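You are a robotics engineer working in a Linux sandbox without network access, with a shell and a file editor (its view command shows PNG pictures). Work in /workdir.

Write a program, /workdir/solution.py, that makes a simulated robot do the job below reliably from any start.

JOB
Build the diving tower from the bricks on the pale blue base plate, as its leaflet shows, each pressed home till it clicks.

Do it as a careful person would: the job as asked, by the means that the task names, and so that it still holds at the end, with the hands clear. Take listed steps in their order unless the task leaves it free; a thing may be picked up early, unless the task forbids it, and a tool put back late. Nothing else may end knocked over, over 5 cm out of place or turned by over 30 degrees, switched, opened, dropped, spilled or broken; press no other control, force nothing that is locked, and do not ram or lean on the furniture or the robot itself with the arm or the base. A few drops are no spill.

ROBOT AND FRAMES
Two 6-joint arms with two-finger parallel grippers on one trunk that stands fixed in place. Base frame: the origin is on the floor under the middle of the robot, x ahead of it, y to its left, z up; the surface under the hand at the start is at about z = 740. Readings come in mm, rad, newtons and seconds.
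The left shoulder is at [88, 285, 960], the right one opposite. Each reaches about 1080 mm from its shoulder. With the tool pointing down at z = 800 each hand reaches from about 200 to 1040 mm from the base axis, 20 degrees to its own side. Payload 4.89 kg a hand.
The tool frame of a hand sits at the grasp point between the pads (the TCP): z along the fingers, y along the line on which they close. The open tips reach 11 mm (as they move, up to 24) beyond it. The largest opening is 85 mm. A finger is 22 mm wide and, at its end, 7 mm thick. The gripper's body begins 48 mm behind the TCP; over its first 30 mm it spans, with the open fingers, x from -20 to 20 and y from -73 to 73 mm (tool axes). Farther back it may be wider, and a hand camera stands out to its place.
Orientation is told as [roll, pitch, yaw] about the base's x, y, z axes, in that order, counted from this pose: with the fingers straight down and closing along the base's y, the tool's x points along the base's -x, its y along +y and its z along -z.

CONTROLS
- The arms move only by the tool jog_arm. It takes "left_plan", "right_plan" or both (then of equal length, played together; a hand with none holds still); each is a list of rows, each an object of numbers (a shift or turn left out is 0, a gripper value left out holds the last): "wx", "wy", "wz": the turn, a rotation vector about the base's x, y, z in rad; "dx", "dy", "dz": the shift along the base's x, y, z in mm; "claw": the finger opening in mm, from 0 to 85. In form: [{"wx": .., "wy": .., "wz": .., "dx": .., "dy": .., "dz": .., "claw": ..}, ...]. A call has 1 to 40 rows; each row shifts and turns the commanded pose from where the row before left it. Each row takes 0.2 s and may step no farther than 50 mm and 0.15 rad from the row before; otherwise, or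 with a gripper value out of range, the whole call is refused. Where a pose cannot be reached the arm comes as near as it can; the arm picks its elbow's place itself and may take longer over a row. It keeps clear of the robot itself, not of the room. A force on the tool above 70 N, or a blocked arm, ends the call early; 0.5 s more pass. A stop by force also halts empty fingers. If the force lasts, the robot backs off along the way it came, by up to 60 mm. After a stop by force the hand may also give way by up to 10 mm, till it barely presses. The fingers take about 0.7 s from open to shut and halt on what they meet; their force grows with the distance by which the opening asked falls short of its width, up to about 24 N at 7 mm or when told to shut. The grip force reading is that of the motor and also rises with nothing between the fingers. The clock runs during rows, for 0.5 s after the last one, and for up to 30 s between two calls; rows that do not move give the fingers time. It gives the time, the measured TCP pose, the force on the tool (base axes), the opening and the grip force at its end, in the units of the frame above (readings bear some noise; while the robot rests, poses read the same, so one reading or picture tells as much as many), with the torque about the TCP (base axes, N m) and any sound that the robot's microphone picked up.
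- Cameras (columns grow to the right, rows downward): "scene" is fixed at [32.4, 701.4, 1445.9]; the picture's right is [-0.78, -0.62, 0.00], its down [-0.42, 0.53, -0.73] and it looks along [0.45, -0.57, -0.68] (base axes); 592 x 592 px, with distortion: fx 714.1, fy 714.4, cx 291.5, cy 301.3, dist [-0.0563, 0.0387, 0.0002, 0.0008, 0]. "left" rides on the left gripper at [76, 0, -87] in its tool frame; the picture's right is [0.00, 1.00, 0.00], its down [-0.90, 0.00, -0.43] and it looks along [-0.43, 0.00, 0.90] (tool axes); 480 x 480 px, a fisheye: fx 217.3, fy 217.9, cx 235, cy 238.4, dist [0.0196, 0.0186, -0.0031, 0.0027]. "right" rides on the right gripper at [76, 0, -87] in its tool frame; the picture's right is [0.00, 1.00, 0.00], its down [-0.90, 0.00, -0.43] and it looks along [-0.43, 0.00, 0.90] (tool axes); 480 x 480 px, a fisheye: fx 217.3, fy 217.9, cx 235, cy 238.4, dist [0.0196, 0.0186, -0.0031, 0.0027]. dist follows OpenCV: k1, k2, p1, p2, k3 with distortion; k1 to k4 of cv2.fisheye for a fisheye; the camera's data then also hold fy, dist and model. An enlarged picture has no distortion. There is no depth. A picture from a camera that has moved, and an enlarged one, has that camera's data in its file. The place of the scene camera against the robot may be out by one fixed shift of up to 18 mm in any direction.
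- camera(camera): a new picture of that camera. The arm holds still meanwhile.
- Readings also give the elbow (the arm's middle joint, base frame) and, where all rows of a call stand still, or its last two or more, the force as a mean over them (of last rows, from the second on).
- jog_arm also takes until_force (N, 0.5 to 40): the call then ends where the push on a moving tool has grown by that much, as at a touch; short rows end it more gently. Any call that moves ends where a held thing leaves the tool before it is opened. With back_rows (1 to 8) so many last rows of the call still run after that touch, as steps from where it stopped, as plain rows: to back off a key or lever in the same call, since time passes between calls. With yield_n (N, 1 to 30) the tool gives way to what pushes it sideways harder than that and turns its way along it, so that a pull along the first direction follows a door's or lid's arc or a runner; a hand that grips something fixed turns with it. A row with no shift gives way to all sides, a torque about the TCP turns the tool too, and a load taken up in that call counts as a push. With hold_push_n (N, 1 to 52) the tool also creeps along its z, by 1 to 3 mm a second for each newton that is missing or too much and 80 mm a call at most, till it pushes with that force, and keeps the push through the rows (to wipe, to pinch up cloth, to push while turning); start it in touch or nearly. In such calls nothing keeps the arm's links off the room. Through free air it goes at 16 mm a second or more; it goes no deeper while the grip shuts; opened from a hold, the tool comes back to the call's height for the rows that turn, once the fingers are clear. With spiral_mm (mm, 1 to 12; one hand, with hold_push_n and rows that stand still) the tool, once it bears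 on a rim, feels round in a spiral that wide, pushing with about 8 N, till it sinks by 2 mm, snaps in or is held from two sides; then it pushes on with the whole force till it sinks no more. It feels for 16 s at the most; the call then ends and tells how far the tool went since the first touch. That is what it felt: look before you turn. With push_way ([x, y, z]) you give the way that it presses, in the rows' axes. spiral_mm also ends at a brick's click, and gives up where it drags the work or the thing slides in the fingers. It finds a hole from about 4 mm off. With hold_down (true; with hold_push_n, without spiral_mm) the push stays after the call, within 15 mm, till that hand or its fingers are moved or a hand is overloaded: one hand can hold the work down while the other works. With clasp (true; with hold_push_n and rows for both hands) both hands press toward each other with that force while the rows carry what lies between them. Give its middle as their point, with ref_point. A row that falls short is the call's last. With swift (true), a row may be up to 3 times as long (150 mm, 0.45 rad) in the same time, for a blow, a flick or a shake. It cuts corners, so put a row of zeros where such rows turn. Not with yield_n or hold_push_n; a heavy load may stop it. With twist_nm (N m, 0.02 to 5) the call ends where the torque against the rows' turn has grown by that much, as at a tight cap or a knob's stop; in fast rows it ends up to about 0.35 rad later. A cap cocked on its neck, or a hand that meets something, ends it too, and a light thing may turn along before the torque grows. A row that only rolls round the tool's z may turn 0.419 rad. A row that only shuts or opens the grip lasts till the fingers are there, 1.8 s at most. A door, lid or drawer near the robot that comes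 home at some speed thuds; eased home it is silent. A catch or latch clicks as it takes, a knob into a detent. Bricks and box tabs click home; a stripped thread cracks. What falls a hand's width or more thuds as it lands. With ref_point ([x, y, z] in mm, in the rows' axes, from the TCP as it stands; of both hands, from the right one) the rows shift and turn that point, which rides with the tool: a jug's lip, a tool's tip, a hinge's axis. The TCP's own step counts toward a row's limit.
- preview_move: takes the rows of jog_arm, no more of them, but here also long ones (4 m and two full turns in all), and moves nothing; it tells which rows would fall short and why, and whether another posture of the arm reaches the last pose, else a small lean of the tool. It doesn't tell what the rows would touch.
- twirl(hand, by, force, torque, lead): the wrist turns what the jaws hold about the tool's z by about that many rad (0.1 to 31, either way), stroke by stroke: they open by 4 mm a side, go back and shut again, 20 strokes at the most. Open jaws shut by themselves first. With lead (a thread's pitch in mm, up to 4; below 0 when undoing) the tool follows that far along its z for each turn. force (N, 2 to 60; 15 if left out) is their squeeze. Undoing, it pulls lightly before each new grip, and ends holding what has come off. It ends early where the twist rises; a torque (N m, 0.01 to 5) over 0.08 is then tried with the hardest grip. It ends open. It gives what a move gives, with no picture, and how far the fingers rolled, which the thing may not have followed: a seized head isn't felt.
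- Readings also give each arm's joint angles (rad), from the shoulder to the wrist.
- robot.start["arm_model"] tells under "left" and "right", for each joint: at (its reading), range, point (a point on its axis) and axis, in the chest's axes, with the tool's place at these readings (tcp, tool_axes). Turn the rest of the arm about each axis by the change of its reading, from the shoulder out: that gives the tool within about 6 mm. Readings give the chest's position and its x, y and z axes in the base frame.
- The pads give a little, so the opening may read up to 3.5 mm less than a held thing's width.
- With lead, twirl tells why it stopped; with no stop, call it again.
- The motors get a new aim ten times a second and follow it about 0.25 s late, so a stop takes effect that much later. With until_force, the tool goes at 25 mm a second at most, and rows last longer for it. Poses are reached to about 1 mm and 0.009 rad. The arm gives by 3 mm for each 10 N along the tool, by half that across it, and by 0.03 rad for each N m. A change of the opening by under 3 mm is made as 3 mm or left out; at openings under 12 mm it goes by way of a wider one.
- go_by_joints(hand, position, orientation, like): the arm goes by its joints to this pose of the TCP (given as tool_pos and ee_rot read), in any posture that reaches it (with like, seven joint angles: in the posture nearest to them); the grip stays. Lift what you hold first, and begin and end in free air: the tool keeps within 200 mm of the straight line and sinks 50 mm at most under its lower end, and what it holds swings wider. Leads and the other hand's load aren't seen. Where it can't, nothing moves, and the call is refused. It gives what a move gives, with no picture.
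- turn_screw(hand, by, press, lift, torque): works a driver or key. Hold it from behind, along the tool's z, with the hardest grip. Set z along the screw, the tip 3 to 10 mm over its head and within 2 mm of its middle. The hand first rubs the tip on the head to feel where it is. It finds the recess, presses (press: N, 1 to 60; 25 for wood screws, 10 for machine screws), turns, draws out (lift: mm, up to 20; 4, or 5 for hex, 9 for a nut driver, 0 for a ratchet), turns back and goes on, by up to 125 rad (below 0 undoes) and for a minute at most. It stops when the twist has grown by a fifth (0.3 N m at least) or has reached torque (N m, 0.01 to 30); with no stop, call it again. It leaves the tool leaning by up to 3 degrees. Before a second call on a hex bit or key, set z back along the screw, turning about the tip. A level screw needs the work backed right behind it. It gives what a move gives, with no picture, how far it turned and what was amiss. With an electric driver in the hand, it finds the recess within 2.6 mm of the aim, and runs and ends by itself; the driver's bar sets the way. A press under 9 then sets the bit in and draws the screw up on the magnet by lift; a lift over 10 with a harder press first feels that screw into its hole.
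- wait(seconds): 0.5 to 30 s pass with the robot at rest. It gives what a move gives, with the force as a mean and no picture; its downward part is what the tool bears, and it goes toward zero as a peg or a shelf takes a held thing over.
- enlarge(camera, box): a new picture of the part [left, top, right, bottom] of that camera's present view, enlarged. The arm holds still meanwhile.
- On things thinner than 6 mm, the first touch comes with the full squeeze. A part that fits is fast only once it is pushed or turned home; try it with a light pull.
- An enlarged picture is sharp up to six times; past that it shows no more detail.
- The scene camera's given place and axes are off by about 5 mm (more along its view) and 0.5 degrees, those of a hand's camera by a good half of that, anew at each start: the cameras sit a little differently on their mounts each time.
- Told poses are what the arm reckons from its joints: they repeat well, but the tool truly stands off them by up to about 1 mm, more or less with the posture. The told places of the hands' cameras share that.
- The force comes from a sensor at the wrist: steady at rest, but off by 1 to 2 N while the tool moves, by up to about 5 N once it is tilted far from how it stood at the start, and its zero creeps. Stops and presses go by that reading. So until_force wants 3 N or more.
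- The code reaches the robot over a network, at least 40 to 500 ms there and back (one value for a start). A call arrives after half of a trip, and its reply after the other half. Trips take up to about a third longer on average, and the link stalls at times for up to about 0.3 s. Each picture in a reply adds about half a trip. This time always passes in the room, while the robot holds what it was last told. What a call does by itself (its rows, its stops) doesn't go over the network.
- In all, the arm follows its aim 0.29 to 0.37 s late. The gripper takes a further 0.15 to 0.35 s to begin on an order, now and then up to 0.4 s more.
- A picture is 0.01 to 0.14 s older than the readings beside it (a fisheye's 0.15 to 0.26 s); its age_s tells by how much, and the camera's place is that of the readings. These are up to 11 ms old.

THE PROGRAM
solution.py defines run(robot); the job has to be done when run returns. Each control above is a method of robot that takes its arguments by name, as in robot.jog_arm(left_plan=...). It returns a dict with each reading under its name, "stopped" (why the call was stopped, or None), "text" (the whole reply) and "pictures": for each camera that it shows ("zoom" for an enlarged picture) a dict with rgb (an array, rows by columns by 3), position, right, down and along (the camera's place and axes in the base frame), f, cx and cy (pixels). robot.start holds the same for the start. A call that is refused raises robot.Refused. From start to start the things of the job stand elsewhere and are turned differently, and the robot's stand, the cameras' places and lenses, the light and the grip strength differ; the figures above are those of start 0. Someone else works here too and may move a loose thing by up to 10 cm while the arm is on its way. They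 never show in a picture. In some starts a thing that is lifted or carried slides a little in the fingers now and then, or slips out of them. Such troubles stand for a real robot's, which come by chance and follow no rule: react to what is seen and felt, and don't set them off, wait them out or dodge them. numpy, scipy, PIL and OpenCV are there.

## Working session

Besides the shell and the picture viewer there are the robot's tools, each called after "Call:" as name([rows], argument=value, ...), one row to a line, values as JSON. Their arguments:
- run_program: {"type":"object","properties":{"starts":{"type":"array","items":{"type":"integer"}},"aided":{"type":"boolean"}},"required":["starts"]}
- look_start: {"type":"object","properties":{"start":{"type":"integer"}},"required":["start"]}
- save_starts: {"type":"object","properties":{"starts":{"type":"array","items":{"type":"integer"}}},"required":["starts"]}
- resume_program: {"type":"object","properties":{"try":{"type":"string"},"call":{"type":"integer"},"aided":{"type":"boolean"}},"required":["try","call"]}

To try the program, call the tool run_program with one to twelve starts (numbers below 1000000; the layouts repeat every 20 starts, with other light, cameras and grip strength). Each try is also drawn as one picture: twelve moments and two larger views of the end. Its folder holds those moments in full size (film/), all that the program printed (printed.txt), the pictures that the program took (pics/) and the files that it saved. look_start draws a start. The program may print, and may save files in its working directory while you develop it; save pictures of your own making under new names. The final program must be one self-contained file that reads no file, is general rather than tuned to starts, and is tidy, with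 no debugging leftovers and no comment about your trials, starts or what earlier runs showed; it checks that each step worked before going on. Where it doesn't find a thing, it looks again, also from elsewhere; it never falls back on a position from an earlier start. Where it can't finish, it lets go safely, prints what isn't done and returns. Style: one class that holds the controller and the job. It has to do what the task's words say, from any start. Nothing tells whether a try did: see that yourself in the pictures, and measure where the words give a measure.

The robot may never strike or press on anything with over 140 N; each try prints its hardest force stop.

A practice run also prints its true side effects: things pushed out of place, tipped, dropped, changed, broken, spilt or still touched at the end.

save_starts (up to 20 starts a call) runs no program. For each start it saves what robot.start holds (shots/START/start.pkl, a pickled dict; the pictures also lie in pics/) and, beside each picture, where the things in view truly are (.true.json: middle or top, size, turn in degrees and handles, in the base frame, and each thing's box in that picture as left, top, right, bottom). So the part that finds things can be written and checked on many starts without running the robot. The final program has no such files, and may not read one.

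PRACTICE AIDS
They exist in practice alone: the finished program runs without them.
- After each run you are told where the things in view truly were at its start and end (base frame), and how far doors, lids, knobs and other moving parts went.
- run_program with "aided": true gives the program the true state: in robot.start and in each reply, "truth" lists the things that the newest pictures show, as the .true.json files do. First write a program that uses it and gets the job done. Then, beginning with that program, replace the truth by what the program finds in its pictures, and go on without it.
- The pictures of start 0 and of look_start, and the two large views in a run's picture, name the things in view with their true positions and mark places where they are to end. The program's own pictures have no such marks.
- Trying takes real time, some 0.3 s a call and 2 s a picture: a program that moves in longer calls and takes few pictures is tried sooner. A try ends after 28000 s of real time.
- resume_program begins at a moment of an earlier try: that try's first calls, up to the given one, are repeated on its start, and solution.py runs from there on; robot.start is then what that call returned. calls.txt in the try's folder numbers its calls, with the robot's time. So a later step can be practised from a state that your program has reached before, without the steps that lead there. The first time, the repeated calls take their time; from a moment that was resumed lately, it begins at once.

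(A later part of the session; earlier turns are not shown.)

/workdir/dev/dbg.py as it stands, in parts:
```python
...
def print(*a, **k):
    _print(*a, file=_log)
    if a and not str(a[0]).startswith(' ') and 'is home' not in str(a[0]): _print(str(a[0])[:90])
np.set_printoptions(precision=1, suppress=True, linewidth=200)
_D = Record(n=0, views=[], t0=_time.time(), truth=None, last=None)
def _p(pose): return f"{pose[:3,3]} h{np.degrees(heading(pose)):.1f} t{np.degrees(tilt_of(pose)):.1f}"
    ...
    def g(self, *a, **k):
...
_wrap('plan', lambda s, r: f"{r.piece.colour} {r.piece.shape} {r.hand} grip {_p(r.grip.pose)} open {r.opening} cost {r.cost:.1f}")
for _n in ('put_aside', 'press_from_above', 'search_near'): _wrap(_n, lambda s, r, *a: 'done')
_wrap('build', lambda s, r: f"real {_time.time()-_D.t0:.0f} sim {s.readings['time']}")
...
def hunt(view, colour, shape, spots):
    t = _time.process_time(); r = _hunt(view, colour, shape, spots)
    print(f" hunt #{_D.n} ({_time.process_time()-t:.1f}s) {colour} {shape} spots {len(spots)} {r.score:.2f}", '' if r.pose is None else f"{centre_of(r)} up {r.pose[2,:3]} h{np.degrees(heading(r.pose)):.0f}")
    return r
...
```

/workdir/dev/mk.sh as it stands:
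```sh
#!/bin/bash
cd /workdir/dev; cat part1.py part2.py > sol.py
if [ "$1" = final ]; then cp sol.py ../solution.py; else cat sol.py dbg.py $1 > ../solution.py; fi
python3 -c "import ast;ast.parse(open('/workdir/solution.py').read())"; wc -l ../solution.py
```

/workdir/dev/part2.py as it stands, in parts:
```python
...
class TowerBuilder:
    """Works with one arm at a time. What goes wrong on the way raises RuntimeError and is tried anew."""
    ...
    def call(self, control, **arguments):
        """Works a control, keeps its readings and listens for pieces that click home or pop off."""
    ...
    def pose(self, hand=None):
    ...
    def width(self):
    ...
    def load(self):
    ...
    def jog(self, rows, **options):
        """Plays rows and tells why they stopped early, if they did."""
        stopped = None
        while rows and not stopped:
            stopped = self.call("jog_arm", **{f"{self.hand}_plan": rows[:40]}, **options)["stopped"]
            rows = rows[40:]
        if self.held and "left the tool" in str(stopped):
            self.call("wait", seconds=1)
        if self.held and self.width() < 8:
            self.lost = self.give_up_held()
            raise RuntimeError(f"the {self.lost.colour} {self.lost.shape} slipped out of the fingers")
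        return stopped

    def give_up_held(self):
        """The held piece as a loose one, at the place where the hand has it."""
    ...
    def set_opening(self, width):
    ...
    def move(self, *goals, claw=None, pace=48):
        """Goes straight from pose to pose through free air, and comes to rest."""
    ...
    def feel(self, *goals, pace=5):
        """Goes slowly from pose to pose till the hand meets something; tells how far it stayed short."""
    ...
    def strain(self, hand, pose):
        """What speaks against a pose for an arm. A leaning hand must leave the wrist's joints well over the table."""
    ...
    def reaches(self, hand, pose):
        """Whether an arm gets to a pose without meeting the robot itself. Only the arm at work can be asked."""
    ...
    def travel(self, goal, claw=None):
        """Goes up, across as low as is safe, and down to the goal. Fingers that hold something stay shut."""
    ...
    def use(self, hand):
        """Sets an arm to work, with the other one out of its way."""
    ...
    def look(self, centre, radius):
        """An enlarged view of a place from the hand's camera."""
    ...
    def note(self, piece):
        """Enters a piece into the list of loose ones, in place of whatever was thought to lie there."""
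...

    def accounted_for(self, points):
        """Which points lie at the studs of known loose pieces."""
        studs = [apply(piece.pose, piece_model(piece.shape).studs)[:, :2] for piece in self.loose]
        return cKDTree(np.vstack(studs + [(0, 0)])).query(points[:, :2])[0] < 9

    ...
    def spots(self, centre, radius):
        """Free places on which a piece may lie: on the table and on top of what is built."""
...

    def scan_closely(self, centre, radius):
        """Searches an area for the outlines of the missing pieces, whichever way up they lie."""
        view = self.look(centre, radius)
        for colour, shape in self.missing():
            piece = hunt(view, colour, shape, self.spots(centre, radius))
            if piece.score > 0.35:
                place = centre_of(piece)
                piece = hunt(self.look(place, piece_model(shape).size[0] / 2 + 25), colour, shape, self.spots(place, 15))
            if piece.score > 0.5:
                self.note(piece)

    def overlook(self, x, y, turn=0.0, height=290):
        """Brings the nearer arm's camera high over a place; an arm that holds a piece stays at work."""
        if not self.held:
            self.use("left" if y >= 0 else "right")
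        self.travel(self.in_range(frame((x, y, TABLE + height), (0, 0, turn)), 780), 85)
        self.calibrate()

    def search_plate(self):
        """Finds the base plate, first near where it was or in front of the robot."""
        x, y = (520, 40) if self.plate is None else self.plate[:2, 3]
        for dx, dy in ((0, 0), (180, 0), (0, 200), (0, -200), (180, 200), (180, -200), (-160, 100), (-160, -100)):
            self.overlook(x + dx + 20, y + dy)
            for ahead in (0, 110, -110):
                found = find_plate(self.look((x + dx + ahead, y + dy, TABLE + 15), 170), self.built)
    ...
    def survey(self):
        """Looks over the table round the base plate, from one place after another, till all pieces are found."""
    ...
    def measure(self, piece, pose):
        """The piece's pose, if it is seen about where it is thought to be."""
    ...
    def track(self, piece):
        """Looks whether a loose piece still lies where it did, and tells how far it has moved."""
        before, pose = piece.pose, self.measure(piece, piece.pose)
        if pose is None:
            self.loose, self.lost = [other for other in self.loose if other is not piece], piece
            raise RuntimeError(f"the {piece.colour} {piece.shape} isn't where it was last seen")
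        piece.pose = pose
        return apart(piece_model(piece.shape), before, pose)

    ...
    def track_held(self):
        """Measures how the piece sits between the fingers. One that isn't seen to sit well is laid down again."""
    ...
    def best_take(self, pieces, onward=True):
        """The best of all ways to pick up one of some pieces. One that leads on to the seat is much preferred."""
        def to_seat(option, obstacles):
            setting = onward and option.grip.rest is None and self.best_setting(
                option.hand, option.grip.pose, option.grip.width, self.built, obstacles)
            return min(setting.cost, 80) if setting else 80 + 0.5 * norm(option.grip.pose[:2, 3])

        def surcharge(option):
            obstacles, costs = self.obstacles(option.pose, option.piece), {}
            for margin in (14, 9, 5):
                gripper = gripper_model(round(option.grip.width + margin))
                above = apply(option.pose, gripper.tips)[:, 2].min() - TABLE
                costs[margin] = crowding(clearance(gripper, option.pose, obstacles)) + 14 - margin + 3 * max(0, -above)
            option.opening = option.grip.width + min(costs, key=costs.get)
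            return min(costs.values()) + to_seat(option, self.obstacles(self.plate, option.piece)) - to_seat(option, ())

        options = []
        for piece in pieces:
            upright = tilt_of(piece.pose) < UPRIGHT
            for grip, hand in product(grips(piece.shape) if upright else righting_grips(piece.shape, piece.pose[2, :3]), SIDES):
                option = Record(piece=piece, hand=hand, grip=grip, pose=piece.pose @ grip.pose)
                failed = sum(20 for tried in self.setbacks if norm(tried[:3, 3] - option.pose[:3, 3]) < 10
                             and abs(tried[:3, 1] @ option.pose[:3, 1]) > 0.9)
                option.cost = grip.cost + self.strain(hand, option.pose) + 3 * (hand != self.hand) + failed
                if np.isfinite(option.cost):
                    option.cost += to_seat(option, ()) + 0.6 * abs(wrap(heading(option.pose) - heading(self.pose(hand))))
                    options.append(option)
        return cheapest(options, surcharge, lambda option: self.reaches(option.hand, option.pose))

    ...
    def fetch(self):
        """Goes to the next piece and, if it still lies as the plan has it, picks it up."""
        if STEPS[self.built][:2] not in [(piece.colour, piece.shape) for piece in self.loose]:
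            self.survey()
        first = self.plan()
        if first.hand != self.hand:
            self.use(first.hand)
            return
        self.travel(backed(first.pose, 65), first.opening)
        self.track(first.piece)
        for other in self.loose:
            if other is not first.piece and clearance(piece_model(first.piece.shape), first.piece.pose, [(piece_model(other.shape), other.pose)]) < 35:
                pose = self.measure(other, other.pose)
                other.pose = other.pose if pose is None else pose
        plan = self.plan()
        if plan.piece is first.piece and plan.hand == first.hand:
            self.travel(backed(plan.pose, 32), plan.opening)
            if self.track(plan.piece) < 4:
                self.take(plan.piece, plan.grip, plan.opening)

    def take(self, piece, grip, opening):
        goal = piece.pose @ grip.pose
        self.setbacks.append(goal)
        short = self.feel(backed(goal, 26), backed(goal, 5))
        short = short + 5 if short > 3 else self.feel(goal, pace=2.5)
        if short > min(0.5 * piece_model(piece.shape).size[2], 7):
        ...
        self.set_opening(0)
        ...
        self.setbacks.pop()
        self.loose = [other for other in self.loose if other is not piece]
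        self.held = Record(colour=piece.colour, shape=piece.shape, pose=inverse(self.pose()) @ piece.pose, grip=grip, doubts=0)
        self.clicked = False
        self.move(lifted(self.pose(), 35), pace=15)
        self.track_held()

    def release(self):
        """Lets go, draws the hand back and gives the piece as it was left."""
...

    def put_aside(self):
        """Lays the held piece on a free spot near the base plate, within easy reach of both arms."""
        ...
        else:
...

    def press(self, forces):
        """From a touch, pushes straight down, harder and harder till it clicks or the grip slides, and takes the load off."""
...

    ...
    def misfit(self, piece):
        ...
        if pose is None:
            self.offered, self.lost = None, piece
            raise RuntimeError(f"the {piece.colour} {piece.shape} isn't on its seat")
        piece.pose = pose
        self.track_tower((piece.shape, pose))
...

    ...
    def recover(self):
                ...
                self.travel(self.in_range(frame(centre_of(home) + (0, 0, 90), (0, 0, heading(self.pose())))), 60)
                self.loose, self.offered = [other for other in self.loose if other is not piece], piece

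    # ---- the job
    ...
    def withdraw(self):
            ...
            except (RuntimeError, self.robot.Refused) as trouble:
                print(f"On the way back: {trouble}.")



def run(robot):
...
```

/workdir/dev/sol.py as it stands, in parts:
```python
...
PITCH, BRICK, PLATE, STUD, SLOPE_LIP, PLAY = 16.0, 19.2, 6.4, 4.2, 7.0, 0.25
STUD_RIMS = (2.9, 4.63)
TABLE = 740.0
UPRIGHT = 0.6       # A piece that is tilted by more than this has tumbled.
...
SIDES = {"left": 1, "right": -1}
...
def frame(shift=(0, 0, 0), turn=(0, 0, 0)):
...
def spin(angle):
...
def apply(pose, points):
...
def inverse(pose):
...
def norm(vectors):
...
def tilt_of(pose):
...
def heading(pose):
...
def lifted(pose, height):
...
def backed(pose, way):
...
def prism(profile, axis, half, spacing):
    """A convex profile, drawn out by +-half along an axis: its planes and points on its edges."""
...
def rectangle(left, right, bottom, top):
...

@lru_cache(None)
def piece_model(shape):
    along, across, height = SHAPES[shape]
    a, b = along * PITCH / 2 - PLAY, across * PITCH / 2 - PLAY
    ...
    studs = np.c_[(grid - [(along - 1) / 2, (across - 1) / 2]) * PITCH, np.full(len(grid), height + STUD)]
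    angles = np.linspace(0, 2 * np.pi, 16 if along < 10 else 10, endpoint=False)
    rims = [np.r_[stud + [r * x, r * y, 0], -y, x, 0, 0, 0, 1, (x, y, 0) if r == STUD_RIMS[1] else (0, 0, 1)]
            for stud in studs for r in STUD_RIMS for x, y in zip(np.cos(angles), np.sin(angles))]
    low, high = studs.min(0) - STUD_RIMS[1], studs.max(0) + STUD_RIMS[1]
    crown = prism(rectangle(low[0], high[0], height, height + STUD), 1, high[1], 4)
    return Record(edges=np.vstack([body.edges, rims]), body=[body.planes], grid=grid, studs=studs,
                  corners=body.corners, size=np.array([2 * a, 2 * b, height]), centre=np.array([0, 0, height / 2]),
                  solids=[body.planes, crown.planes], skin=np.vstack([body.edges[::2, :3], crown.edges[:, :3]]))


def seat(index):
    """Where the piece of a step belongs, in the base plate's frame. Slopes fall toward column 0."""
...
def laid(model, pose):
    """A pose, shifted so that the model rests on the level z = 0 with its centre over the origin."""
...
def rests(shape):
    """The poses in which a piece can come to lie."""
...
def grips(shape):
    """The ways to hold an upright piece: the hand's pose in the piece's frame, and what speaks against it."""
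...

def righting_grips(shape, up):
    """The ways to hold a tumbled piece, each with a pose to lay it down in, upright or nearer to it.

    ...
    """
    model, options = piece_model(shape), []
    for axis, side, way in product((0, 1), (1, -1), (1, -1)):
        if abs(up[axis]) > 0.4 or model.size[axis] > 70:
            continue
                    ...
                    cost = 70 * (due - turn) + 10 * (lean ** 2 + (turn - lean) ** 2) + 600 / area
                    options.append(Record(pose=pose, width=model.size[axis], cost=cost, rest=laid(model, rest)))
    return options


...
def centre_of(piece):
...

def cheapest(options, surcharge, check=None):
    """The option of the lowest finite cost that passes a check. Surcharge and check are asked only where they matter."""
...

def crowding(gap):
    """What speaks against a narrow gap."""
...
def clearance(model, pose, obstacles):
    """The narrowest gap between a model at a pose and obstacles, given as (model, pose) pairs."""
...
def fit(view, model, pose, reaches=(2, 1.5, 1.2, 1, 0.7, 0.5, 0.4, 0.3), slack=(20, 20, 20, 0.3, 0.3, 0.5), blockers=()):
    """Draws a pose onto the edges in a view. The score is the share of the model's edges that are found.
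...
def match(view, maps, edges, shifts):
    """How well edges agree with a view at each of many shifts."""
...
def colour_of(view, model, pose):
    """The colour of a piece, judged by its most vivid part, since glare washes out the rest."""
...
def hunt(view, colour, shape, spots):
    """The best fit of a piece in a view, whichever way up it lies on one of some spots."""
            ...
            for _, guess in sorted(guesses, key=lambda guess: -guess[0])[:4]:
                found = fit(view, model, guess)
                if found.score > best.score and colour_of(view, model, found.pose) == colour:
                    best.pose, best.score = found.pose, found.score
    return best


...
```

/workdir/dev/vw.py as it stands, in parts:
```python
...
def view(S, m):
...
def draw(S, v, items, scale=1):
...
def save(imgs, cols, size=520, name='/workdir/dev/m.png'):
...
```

```bash
cd /workdir/dev; cp part1.py part1_v2.py; cp part2.py part2_v2.py
python3 - <<'EOF'
import re
p=open('part1.py').read()
def rep(s,a,b):
    assert s.count(a)==1,(a,s.count(a))
    return s.replace(a,b)
p=rep(p,'''STUD_RIMS = (2.9, 4.63)
''','''STUD_RIMS, TUBE_RIMS, WALL = (2.9, 4.63), (4.65, 6.45), 2.85
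''')
p=rep(p,'''    angles = np.linspace(0, 2 * np.pi, 16 if along < 10 else 10, endpoint=False)
    rims = [np.r_[stud + [r * x, r * y, 0], -y, x, 0, 0, 0, 1, (x, y, 0) if r == STUD_RIMS[1] else (0, 0, 1)]
            for stud in studs for r in STUD_RIMS for x, y in zip(np.cos(angles), np.sin(angles))]
''','''    angles = np.linspace(0, 2 * np.pi, 16 if along < 10 else 10, endpoint=False)
    circle = list(zip(np.cos(angles), np.sin(angles)))
    rims = [np.r_[stud + [r * x, r * y, 0], -y, x, 0, 0, 0, 1, (x, y, 0) if r == STUD_RIMS[1] else (0, 0, 1)]
            for stud in studs for r in STUD_RIMS for x, y in circle]
    hollow = prism(rectangle(WALL - a, a - WALL, 0, 1), 1, b - WALL, 2.5).edges
    underside = [edge[:6] for edge in hollow if abs(edge[2]) < 0.1]
    underside += [((k + 1 - along / 2) * PITCH + r * x, r * y, 0, -y, x, 0)
                  for k in range(along - 1) for r in TUBE_RIMS for x, y in circle]
    rims += [np.r_[edge, 0, 0, -1, 0, 0, -1] for edge in underside if across == 2]
''')
p=rep(p,'''                    options.append(Record(pose=pose, width=model.size[axis], cost=cost, rest=laid(model, rest)))''',
'''                    options.append(Record(pose=pose, width=model.size[axis], cost=cost, turn=turn, rest=laid(model, rest)))''')
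p=rep(p,'''def righting_grips(shape, up):
''','''@lru_cache(None)
def righting_grips(shape, up):
''')
p=rep(p,'''def cheapest(options''','''def tumbled(piece):
    return tilt_of(piece.pose) > UPRIGHT


def cheapest(options''')
p=rep(p,'''                found = fit(view, model, guess)
                if found.score > best.score and colour_of(view, model, found.pose) == colour:
''','''                found = fit(view, model, guess)
                foot = np.r_[apply(found.pose, model.centre)[:2], apply(found.pose, model.skin)[:, 2].min()]
                supported = norm((spots - foot) / (6, 6, 12)).min() < 1
                if found.score > best.score and supported and colour_of(view, model, found.pose) == colour:
''')
open('part1.py','w').write(p)
EOF
cat part1.py part2.py > sol.py
cat > t10.py <<'EOF'
import sys; sys.path.insert(0,'/workdir/dev')
import sol as S, vw, numpy as np, re
np.set_printoptions(precision=2, suppress=True, linewidth=200)
imgs=[]
for run in ['014_start33','014_start34','014_start36','014_start32']:
    V=vw.load(run)
    for line in open(f'/workdir/runs/{run}/log.txt'):
        m=re.match(r' hunt #(\d+) \S+ (\w+) (.*) spots (\d+) (\S+) \[(.*?)\]',line)
        if m and int(m[4])<1000:
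            meta=V[int(m[1])]; v=vw.view(S,meta); c=np.array(m[6].split(),float)
            st=np.arange(-15,15,2.5); spots=np.array([(c[0]+a,c[1]+b,743) for a in st for b in st])
            r=S.hunt(v,m[2],m[3],spots)
            print(run,line.strip(),'->',round(r.score,2), None if r.pose is None else (S.centre_of(r), r.pose[:3,2]))
            if r.pose is not None: imgs.append(vw.draw(S,v,[(S.piece_model(m[3]),r.pose)]))
vw.save(imgs[:20],5,380)
EOF
python3 t10.py
```

```text
014_start33 hunt #47 (0.6s) green 2x2 brick spots 144 0.74 [503.3  95.  759.7] up [-0.  1. -0.] h60 -> 0.72 (array([503.36,  94.96, 759.94]), array([-0.86,  0.5 ,  0.  ]))
014_start34 hunt #46 (0.7s) red 2x4 brick spots 144 0.95 [ 487.9 -191.4  760.3] up [ 0. -0. -1.] h-86 -> 0.94 (array([ 487.95, -191.41,  760.23]), array([-0.,  0., -1.]))
014_start34 hunt #61 (0.4s) yellow 2x6 plate spots 157 0.63 [402.7   5.1 750.5] up [ 0.1  0.  -1. ] h27 -> 0.81 (array([402.29,   7.55, 761.95]), array([ 0.06, -0.19, -0.98]))
014_start34 hunt #74 (0.5s) yellow 2x6 plate spots 144 0.83 [421.5  57.3 742.8] up [ 0.  -0.2 -1. ] h46 -> 0.87 (array([421.  ,  56.6 , 752.48]), array([ 0.  ,  0.01, -1.  ]))
014_start34 hunt #151 (0.7s) red 2x4 brick spots 144 0.91 [306.7 -17.1 761.1] up [ 0. -0. -1.] h-84 -> 0.92 (array([306.75, -17.08, 761.07]), array([-0.,  0., -1.]))
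014_start34 hunt #176 (0.8s) red 2x4 brick spots 144 0.75 [584.3  24.5 754.9] up [0. 1. 0.] h-60 -> 0.75 (array([584.33,  24.5 , 754.88]), array([-0.87, -0.5 ,  0.  ]))
014_start36 hunt #53 (0.7s) white 2x4 brick spots 162 0.56 [402.   61.1 750.2] up [ 0.1  1.  -0.1] h-171 -> 0.31 (array([400.65,  63.22, 751.09]), array([ 0.  , -1.  , -0.08]))
014_start36 hunt #55 (0.8s) white 2x4 brick spots 144 0.79 [310.   89.4 762.6] up [0. 1. 0.] h150 -> 0.72 (array([310.06,  89.39, 762.32]), array([0.5 , 0.87, 0.  ]))
014_start36 hunt #72 (0.8s) red 2x4 brick spots 144 0.94 [ 309.5 -104.6  761.1] up [-0. -0. -1.] h-33 -> 0.91 (array([ 309.56, -104.66,  761.  ]), array([ 0.01,  0.01, -1.  ]))
014_start36 hunt #87 (0.8s) red slope spots 144 0.85 [444.4 127.9 761.1] up [ 0. -1. -0.] h-1 -> 0.85 (array([444.44, 127.92, 761.12]), array([ 0.02,  1.  , -0.  ]))
014_start36 hunt #99 (0.5s) green 2x2 brick spots 144 0.75 [ 400.3 -191.9  761.5] up [-0.  1. -0.] h120 -> 0.74 (array([ 400.3 , -191.86,  761.78]), array([-0.87, -0.5 ,  0.  ]))
014_start32 hunt #67 (0.6s) white 2x4 brick spots 24 0.94 [612.9  27.5 754.4] up [-0.1 -0.1 -1. ] h135 -> 0.91 (array([613.03,  27.55, 754.03]), array([0.1, 0. , 1. ]))
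014_start32 hunt #69 (0.7s) white 2x4 brick spots 144 0.68 [498.7   4.3 747.2] up [-0.  0. -1.] h170 -> 0.92 (array([496.07,   4.57, 760.14]), array([ 0.  , -0.01, -1.  ]))
014_start32 hunt #85 (0.8s) red 2x4 brick spots 144 0.72 [419.4 100.4 763.4] up [-0.  1.  0.] h-2 -> 0.77 (array([419.73, 100.56, 762.73]), array([-0.02, -1.  ,  0.01]))
```

View /workdir/dev/m.png

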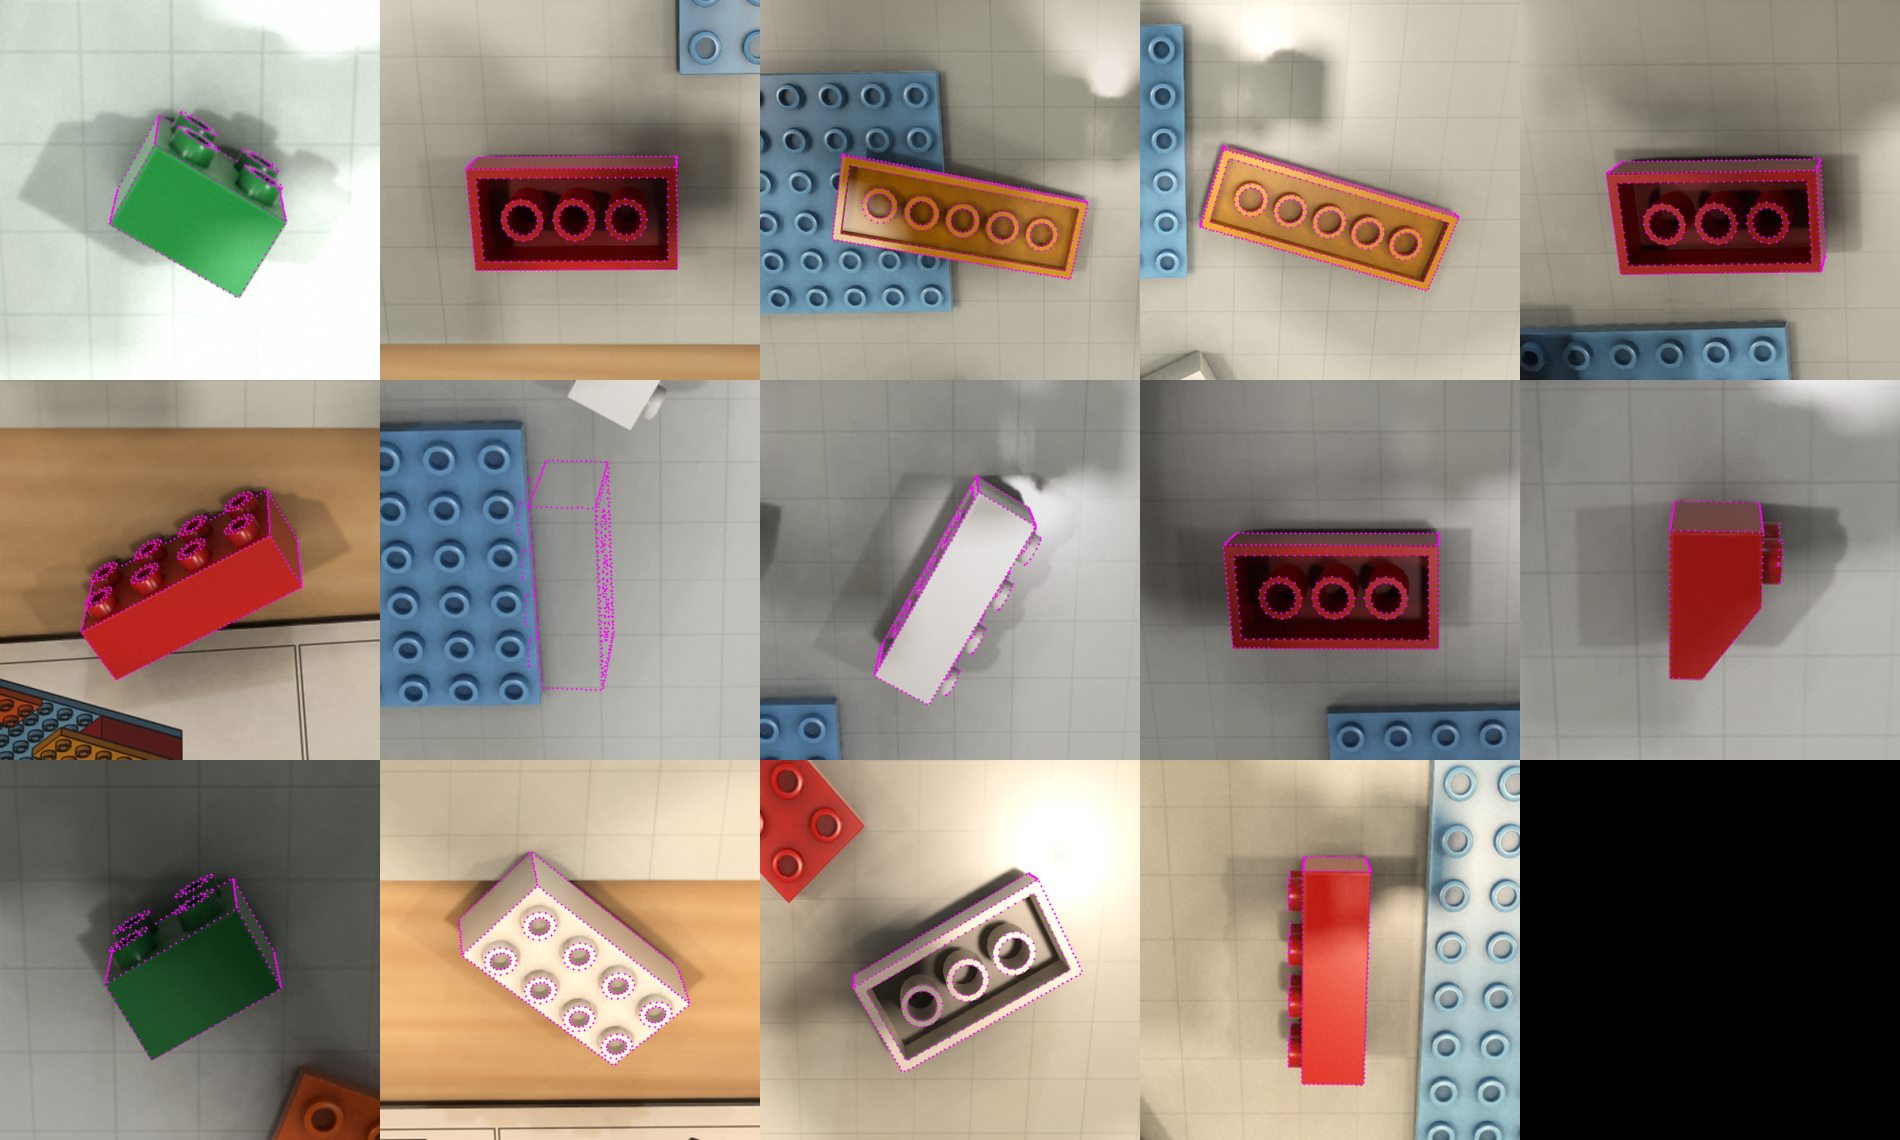

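```bash
cd /workdir/dev
python3 - <<'EOF'
p=open('part2.py').read()
def rep(a,b):
    global p
    assert p.count(a)==1,(a,p.count(a))
    p=p.replace(a,b)
rep('''    def accounted_for(self''','''    def strike_off(self, piece):
        self.loose = [other for other in self.loose if other is not piece]

    def lose(self, piece, trouble):
        """Marks a piece as one that has to be searched for."""
        self.strike_off(piece)
        self.lost, self.offered = piece, None
        raise RuntimeError(f"the {piece.colour} {piece.shape} {trouble}")

    def accounted_for(self''')
rep('''            self.lost = self.give_up_held()
            raise RuntimeError(f"the {self.lost.colour} {self.lost.shape} slipped out of the fingers")
''','''            self.lose(self.give_up_held(), "slipped out of the fingers")
''')
rep('''    def scan_closely(self, centre, radius):
''','''    def identify(self, piece):
        """Takes a close look at where a piece seems to lie, and notes it if it does, whichever way up."""
        place = centre_of(piece)
        view = self.look(place, piece_model(piece.shape).size[0] / 2 + 25)
        found = hunt(view, piece.colour, piece.shape, self.spots(place, 15))
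        if found.score > 0.55:
            self.note(found)
        return found.score > 0.55

    def scan_closely(self, centre, radius):
''')
rep('''            if piece.score > 0.35:
                place = centre_of(piece)
                piece = hunt(self.look(place, piece_model(shape).size[0] / 2 + 25), colour, shape, self.spots(place, 15))
            if piece.score > 0.5:
                self.note(piece)
''','''            if piece.score > 0.35:
                self.identify(piece)

    def examine(self, piece):
        """Makes sure how a tumbled piece lies, from a view that faces its studs or its underside."""
        options = []
        for hand, turn in product(SIDES, np.arange(12) * np.pi / 6):
            pose = frame(centre_of(piece), (0, 0, turn)) @ frame((-20, 0, 75))
            aslant = abs(pose[:3, 1] @ piece.pose[:3, 2])
            options.append(Record(hand=hand, pose=pose, cost=self.strain(hand, pose) + 30 * aslant + 100 * (hand != self.hand)))
        best = cheapest(options, lambda option: crowding(self.gap(option.pose, 85, self.obstacles(option.pose))),
                        lambda option: self.reaches(option.hand, option.pose))
        if best:
            self.use(best.hand)
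            self.travel(best.pose, 85)
            self.strike_off(piece)
            if not self.identify(piece):
                self.lose(piece, "isn't where it was last seen")
''')
rep('''            self.loose, self.lost = [other for other in self.loose if other is not piece], piece
            raise RuntimeError(f"the {piece.colour} {piece.shape} isn't where it was last seen")
''','''            self.lose(piece, "isn't where it was last seen")
''')
rep('''            upright = tilt_of(piece.pose) < UPRIGHT
            for grip, hand in product(grips(piece.shape) if upright else righting_grips(piece.shape, piece.pose[2, :3]), SIDES):
''','''            up = tuple(piece.pose[2, :3].round(2))
            for grip, hand in product(righting_grips(piece.shape, up) if tumbled(piece) else grips(piece.shape), SIDES):
''')
rep('''            self.survey()
        first = self.plan()
        if first.hand != self.hand:
            self.use(first.hand)
            return
        self.travel(backed(first.pose, 65), first.opening)
        self.track(first.piece)
        for other in self.loose:
            if other is not first.piece and clearance(piece_model(first.piece.shape), first.piece.pose, [(piece_model(other.shape), other.pose)]) < 35:
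                pose = self.measure(other, other.pose)
                other.pose = other.pose if pose is None else pose
        plan = self.plan()
        if plan.piece is first.piece and plan.hand == first.hand:
            self.travel(backed(plan.pose, 32), plan.opening)
            if self.track(plan.piece) < 4:
                self.take(plan.piece, plan.grip, plan.opening)
''','''            self.survey()
        for piece in list(filter(tumbled, self.loose)):
            self.examine(piece)
        first = self.plan()
        piece = first.piece
        if first.hand != self.hand:
            self.use(first.hand)
            return
        if not tumbled(piece):
            self.travel(backed(first.pose, 65), first.opening)
            self.track(piece)
        for other in self.loose:
            gap = clearance(piece_model(piece.shape), piece.pose, [(piece_model(other.shape), other.pose)])
            pose = self.measure(other, other.pose) if other is not piece and gap < 35 else None
            other.pose = other.pose if pose is None else pose
        plan = self.plan()
        if plan.piece is piece and plan.hand == self.hand:
            self.travel(backed(plan.pose, 32), plan.opening)
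            if tumbled(piece) or self.track(piece) < 4:
                self.take(piece, plan.grip, plan.opening)
''')
rep('''        self.loose = [other for other in self.loose if other is not piece]
        self.held = Record(''','''        self.strike_off(piece)
        self.held = Record(''')
rep('''        self.move(lifted(self.pose(), 35), pace=15)
        self.track_held()
''','''        self.move(lifted(self.pose(), 35), pace=15)
        if grip.rest is None:
            self.track_held()
''')
old=p[p.index('    def put_aside(self):'):p.index('    def press(self, forces)')]
new='''    def leads_on(self, pose):
        """Whether the held piece, laid down from a pose of the hand, is upright or can be turned further."""
        piece = Record(shape=self.held.shape, pose=pose @ self.held.pose)
        if not tumbled(piece):
            return True
        take = self.best_take([piece], onward=False)
        return take is not None and take.grip.turn > 0

    def free_spot(self, rest, check):
        """The hand's pose that lays the held piece in a pose of rest near the base plate, within reach of both arms."""
        options = []
        for dx, dy, turn in product(range(-90, 91, 45), range(-280, 281, 40), np.arange(12) * np.pi / 6):
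            place = frame(self.plate[:3, 3] + (dx, dy, 0), (0, 0, turn))
            pose = place @ rest @ inverse(self.held.pose)
            both = sum(min(self.strain(hand, frame(place[:3, 3] + (0, 0, 30))), 40) for hand in SIDES)
            options.append(Record(pose=pose, cost=self.strain(self.hand, pose) + both + max(0, abs(dy) - 130) / 10))
        obstacles = self.obstacles(self.plate) + [(piece_model("base plate"), self.plate)]
        return cheapest(options, lambda option: 0.5 * crowding(self.gap(option.pose, self.width() + 14, obstacles) / 3 - 3),
                        lambda option: self.reaches(self.hand, option.pose) and check(option.pose))

    def put_aside(self):
        """Lays the held piece down as its grip has it, or else with the hand upright."""
        rest = np.eye(4) if self.held.grip.rest is None else self.held.grip.rest
        spot = (self.free_spot(rest, self.leads_on)
                or self.free_spot(laid(piece_model(self.held.shape), self.held.pose), lambda pose: True))
        if spot is None:
            raise RuntimeError("there is no free spot to lay a piece on")
        self.travel(lifted(spot.pose, 35))
        self.feel(lifted(spot.pose, 4))
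        self.feel(lifted(spot.pose, -9), pace=2)
        sure = self.held.grip.rest is None and not self.held.doubts
        piece = self.release()
        if sure and tilt_of(piece.pose) < 0.2:
            self.note(piece)
        else:
            self.lost = piece

'''
p=p.replace(old,new)
rep('''            self.offered, self.lost = None, piece
            raise RuntimeError(f"the {piece.colour} {piece.shape} isn't on its seat")
''','''            self.lose(piece, "isn't on its seat")
''')
rep('''                self.loose, self.offered = [other for other in self.loose if other is not piece], piece
''','''                self.strike_off(piece)
                self.offered = piece
''')
rep('''                print(f"On the way back: {trouble}.")


''','''                print(f"On the way back: {trouble}.")

''')
open('part2.py','w').write(p)
p=open('part1.py').read()
rep('''    model, options = piece_model(shape), []
    for axis, side, way in product((0, 1), (1, -1), (1, -1)):
''','''    model, up, options = piece_model(shape), np.array(up), []
    for axis, side, way in product((0, 1), (1, -1), (1, -1)):
''')
open('part1.py','w').write(p)
EOF
cat part1.py part2.py > sol.py
cat > t11.py <<'EOF'
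import sys,time; sys.path.insert(0,'/workdir/dev')
import sol as S, numpy as np
np.set_printoptions(precision=2, suppress=True, linewidth=200)
for shape in list(S.SHAPES)[1:]:
    for r in S.rests(shape)[1:]:
        t=time.time(); G=S.righting_grips(shape,tuple(r[2,:3].round(2)))
        G=sorted(G,key=lambda g:g.cost)
        print(shape, r[2,:3], len(G), f'{time.time()-t:.1f}s', sorted({(round(g.cost),round(g.turn,2),round(S.tilt_of(r@g.pose),2),round(S.tilt_of(g.rest),2),g.width) for g in G if g.turn>0})[:7], 'reloc',len([g for g in G if g.turn==0]))
EOF
python3 t11.py
```

```text
2x6 plate [ 0.  0. -1.] 64 0.2s [(112, 1.92, np.float64(1.04), np.float64(1.22), np.float64(31.5)), (113, 1.92, np.float64(0.91), np.float64(1.22), np.float64(31.5)), (115, 1.92, np.float64(0.65), np.float64(1.22), np.float64(31.5)), (115, 1.92, np.float64(0.78), np.float64(1.22), np.float64(31.5)), (131, 1.57, np.float64(0.52), np.float64(1.57), np.float64(31.5)), (131, 1.57, np.float64(0.65), np.float64(1.57), np.float64(31.5)), (131, 1.57, np.float64(0.91), np.float64(1.57), np.float64(31.5))] reloc 32
2x3 plate [ 0.  0. -1.] 110 0.2s [(113, 1.92, np.float64(1.04), np.float64(1.22), np.float64(31.5)), (115, 1.92, np.float64(0.78), np.float64(1.22), np.float64(31.5)), (116, 1.92, np.float64(0.65), np.float64(1.22), np.float64(31.5)), (117, 1.92, np.float64(0.78), np.float64(1.22), np.float64(47.5)), (118, 1.92, np.float64(1.04), np.float64(1.22), np.float64(47.5)), (123, 1.92, np.float64(0.91), np.float64(1.22), np.float64(31.5)), (131, 1.57, np.float64(0.52), np.float64(1.57), np.float64(31.5))] reloc 64
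2x4 brick [ 0.  0. -1.] 128 0.5s [(106, 1.92, np.float64(0.78), np.float64(1.22), np.float64(31.5)), (106, 1.92, np.float64(0.78), np.float64(1.22), np.float64(63.5)), (106, 1.92, np.float64(0.91), np.float64(1.22), np.float64(31.5)), (106, 1.92, np.float64(1.04), np.float64(1.22), np.float64(31.5)), (107, 1.92, np.float64(1.04), np.float64(1.22), np.float64(63.5)), (108, 1.92, np.float64(0.65), np.float64(1.22), np.float64(31.5)), (108, 1.92, np.float64(0.78), np.float64(1.22), np.float64(31.5))] reloc 68
2x4 brick [0. 1. 0.] 25 0.1s [(15, np.float64(1.57), np.float64(0.65), np.float64(0.0), np.float64(63.5)), (15, np.float64(1.57), np.float64(0.78), np.float64(0.0), np.float64(63.5)), (15, np.float64(1.57), np.float64(0.91), np.float64(0.0), np.float64(63.5)), (16, np.float64(1.57), np.float64(0.52), np.float64(0.0), np.float64(63.5)), (16, np.float64(1.57), np.float64(1.04), np.float64(0.0), np.float64(63.5)), (19, np.float64(1.57), np.float64(0.91), np.float64(0.0), np.float64(63.5)), (26, np.float64(1.57), np.float64(0.39), np.float64(0.0), np.float64(63.5))] reloc 17
2x4 brick [1. 0. 0.] 27 0.1s [(15, np.float64(1.57), np.float64(0.65), np.float64(0.0), np.float64(31.5)), (15, np.float64(1.57), np.float64(0.78), np.float64(0.0), np.float64(31.5)), (15, np.float64(1.57), np.float64(0.91), np.float64(0.0), np.float64(31.5)), (16, np.float64(1.57), np.float64(0.52), np.float64(0.0), np.float64(31.5)), (16, np.float64(1.57), np.float64(1.04), np.float64(0.0), np.float64(31.5)), (21, np.float64(1.57), np.float64(0.39), np.float64(0.0), np.float64(31.5))] reloc 18
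2x2 brick [ 0.  0. -1.] 120 0.3s [(106, 1.92, np.float64(0.78), np.float64(1.22), np.float64(31.5)), (106, 1.92, np.float64(1.04), np.float64(1.22), np.float64(31.5)), (110, 1.92, np.float64(0.65), np.float64(1.22), np.float64(31.5)), (112, 1.92, np.float64(0.91), np.float64(1.22), np.float64(31.5)), (124, 1.57, np.float64(0.65), np.float64(1.57), np.float64(31.5)), (124, 1.57, np.float64(0.78), np.float64(1.57), np.float64(31.5)), (124, 1.57, np.float64(0.91), np.float64(1.57), np.float64(31.5))] reloc 68
2x2 brick [0. 1. 0.] 25 0.1s [(15, np.float64(1.57), np.float64(0.65), np.float64(0.0), np.float64(31.5)), (15, np.float64(1.57), np.float64(0.78), np.float64(0.0), np.float64(31.5)), (15, np.float64(1.57), np.float64(0.91), np.float64(0.0), np.float64(31.5)), (16, np.float64(1.57), np.float64(0.52), np.float64(0.0), np.float64(31.5)), (16, np.float64(1.57), np.float64(1.04), np.float64(0.0), np.float64(31.5)), (17, np.float64(1.57), np.float64(0.91), np.float64(0.0), np.float64(31.5)), (22, np.float64(1.57), np.float64(0.39), np.float64(0.0), np.float64(31.5))] reloc 17
slope [ 0.  0. -1.] 120 0.3s [(106, 1.92, np.float64(0.78), np.float64(1.22), np.float64(31.5)), (106, 1.92, np.float64(1.04), np.float64(1.22), np.float64(31.5)), (107, 1.92, np.float64(0.78), np.float64(1.22), np.float64(31.5)), (107, 1.92, np.float64(1.04), np.float64(1.22), np.float64(31.5)), (108, 1.92, np.float64(0.78), np.float64(1.22), np.float64(31.5)), (108, 1.92, np.float64(1.04), np.float64(1.22), np.float64(31.5)), (110, 1.92, np.float64(0.65), np.float64(1.22), np.float64(31.5))] reloc 68
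slope [0. 1. 0.] 23 0.1s [(30, np.float64(1.57), np.float64(1.04), np.float64(0.0), np.float64(31.5)), (34, np.float64(1.57), np.float64(0.65), np.float64(0.0), np.float64(31.5)), (34, np.float64(1.57), np.float64(0.91), np.float64(0.0), np.float64(31.5)), (35, np.float64(1.57), np.float64(0.52), np.float64(0.0), np.float64(31.5)), (37, np.float64(1.57), np.float64(0.78), np.float64(0.0), np.float64(31.5))] reloc 17
slope [1. 0. 0.] 25 0.1s [(16, np.float64(1.57), np.float64(0.65), np.float64(0.0), np.float64(31.5)), (16, np.float64(1.57), np.float64(0.78), np.float64(0.0), np.float64(31.5)), (16, np.float64(1.57), np.float64(0.91), np.float64(0.0), np.float64(31.5)), (17, np.float64(1.57), np.float64(0.52), np.float64(0.0), np.float64(31.5)), (17, np.float64(1.57), np.float64(1.04), np.float64(0.0), np.float64(31.5)), (26, np.float64(1.57), np.float64(0.39), np.float64(0.0), np.float64(31.5)), (28, np.float64(1.57), np.float64(0.91), np.float64(0.0), np.float64(31.5))] reloc 17
slope [ 0. -1.  0.] 23 0.1s [(30, np.float64(1.57), np.float64(1.04), np.float64(0.0), np.float64(31.5)), (34, np.float64(1.57), np.float64(0.65), np.float64(0.0), np.float64(31.5)), (34, np.float64(1.57), np.float64(0.91), np.float64(0.0), np.float64(31.5)), (35, np.float64(1.57), np.float64(0.52), np.float64(0.0), np.float64(31.5)), (37, np.float64(1.57), np.float64(0.78), np.float64(0.0), np.float64(31.5))] reloc 17
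slope [-0.65  0.   -0.76] 30 0.1s [(57, 1.92, np.float64(0.78), np.float64(0.51), np.float64(31.5)), (58, 1.92, np.float64(1.04), np.float64(0.51), np.float64(31.5)), (67, 1.92, np.float64(0.91), np.float64(0.51), np.float64(31.5)), (70, 1.92, np.float64(0.65), np.float64(0.51), np.float64(31.5)), (75, 1.57, np.float64(0.65), np.float64(0.86), np.float64(31.5)), (75, 1.57, np.float64(0.78), np.float64(0.86), np.float64(31.5)), (75, 1.57, np.float64(0.91), np.float64(0.86), np.float64(31.5))] reloc 17
```

```bash
cd /workdir/dev
python3 - <<'EOF'
p=open('part2.py').read()
def rep(a,b):
    global p
    assert p.count(a)==1,(a,p.count(a))
    p=p.replace(a,b)
rep('''laid down from a pose of the hand, is upright or can be turned further."""
        piece = Record(shape=self.held.shape, pose=pose @ self.held.pose)
        if not tumbled(piece):
''','''laid down from a pose of the hand, settles upright or can be turned further."""
        piece = Record(shape=self.held.shape, pose=pose @ self.held.pose)
        if tilt_of(piece.pose) < np.arctan2(*piece_model(piece.shape).size[1:]):
''')
open('part2.py','w').write(p)
EOF
cat > x_drop.py <<'EOF'

# ---- practice only: let pieces fall on the way to their seats, to exercise the recovery
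_X = Record(rng=None, done=set())
_place0 = TowerBuilder.place
def _place1(self):
    if _X.rng is None: _X.rng = np.random.default_rng(int(abs(self.robot.start['left_tool_pos'][0]) * 1000 + self.robot.start['pictures']['left']['f'] * 977))
    r = _X.rng
    if self.built not in _X.done and self.held.grip.rest is None:
        _X.done.add(self.built)
        if r.random() < _PROB:
            here = self.pose(); goal = (self.plate @ seat(self.built))[:3, 3]
            xy = here[:2, 3] + r.uniform(0.05, 1.0) * (goal[:2] - here[:2, 3])
            for _ in range(50):
                a = r.uniform(0, 2 * np.pi); t = r.uniform(*_TILT)
                pose = frame((*xy, TABLE + r.uniform(80, 130)), (t * np.cos(a), t * np.sin(a), 0)) @ spin(heading(here))
                if np.isfinite(self.strain(self.hand, pose)) and self.gap(pose, 85, self.obstacles(self.plate)) > 14:
                    self.travel(pose)
                    piece = self.give_up_held(); self.set_opening(self.width() + 12); self.call('wait', seconds=1)
                    print(f"DROP {self.built} {piece.colour} {piece.shape} tilt {t:.1f}")
                    self.lose(piece, 'test drop')
    _place0(self)
TowerBuilder.place = _place1
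_PROB, _TILT = 0.4, (0.3, 1.1)
EOF
python3 - <<'EOF'
p=open('/workdir/dev/dbg.py').read()
p=p.replace("if a and not str(a[0]).startswith(' ') and 'is home' not in str(a[0]): _print(str(a[0])[:90])","if a and not str(a[0]).startswith(' ') and 'is home' not in str(a[0]) and 'test drop' not in str(a[0]) and len(_D.said) < 14 or 'built' in str(a[0]) or 'Not done' in str(a[0]): _print(str(a[0])[:90]); _D.said.append(1)")
p=p.replace("truth=None, last=None)","truth=None, last=None, said=[])")
p=p.replace("""    print(f" hunt #{_D.n} ({_time.process_time()-t:.1f}s) {colour} {shape} spots {len(spots)} {r.score:.2f}", '' if r.pose is None else f"{centre_of(r)} up {r.pose[2,:3]} h{np.degrees(heading(r.pose)):.0f}")""",
"""    print(f" hunt #{_D.n} ({_time.process_time()-t:.1f}s) {colour} {shape} spots {len(spots)} {r.score:.2f}", '' if r.pose is None else f"{centre_of(r)} up {r.pose[2,:3]} z {r.pose[:3,2]}")""")
p=p.replace("for _n in ('put_aside', 'press_from_above', 'search_near')","for _n in ('put_aside', 'press_from_above', 'search_near', 'examine')")
open('/workdir/dev/dbg.py','w').write(p)
EOF
./mk.sh x_drop.py; python3 -m pyflakes sol.py 2>/dev/null | head
```

```text
1493 ../solution.py
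```

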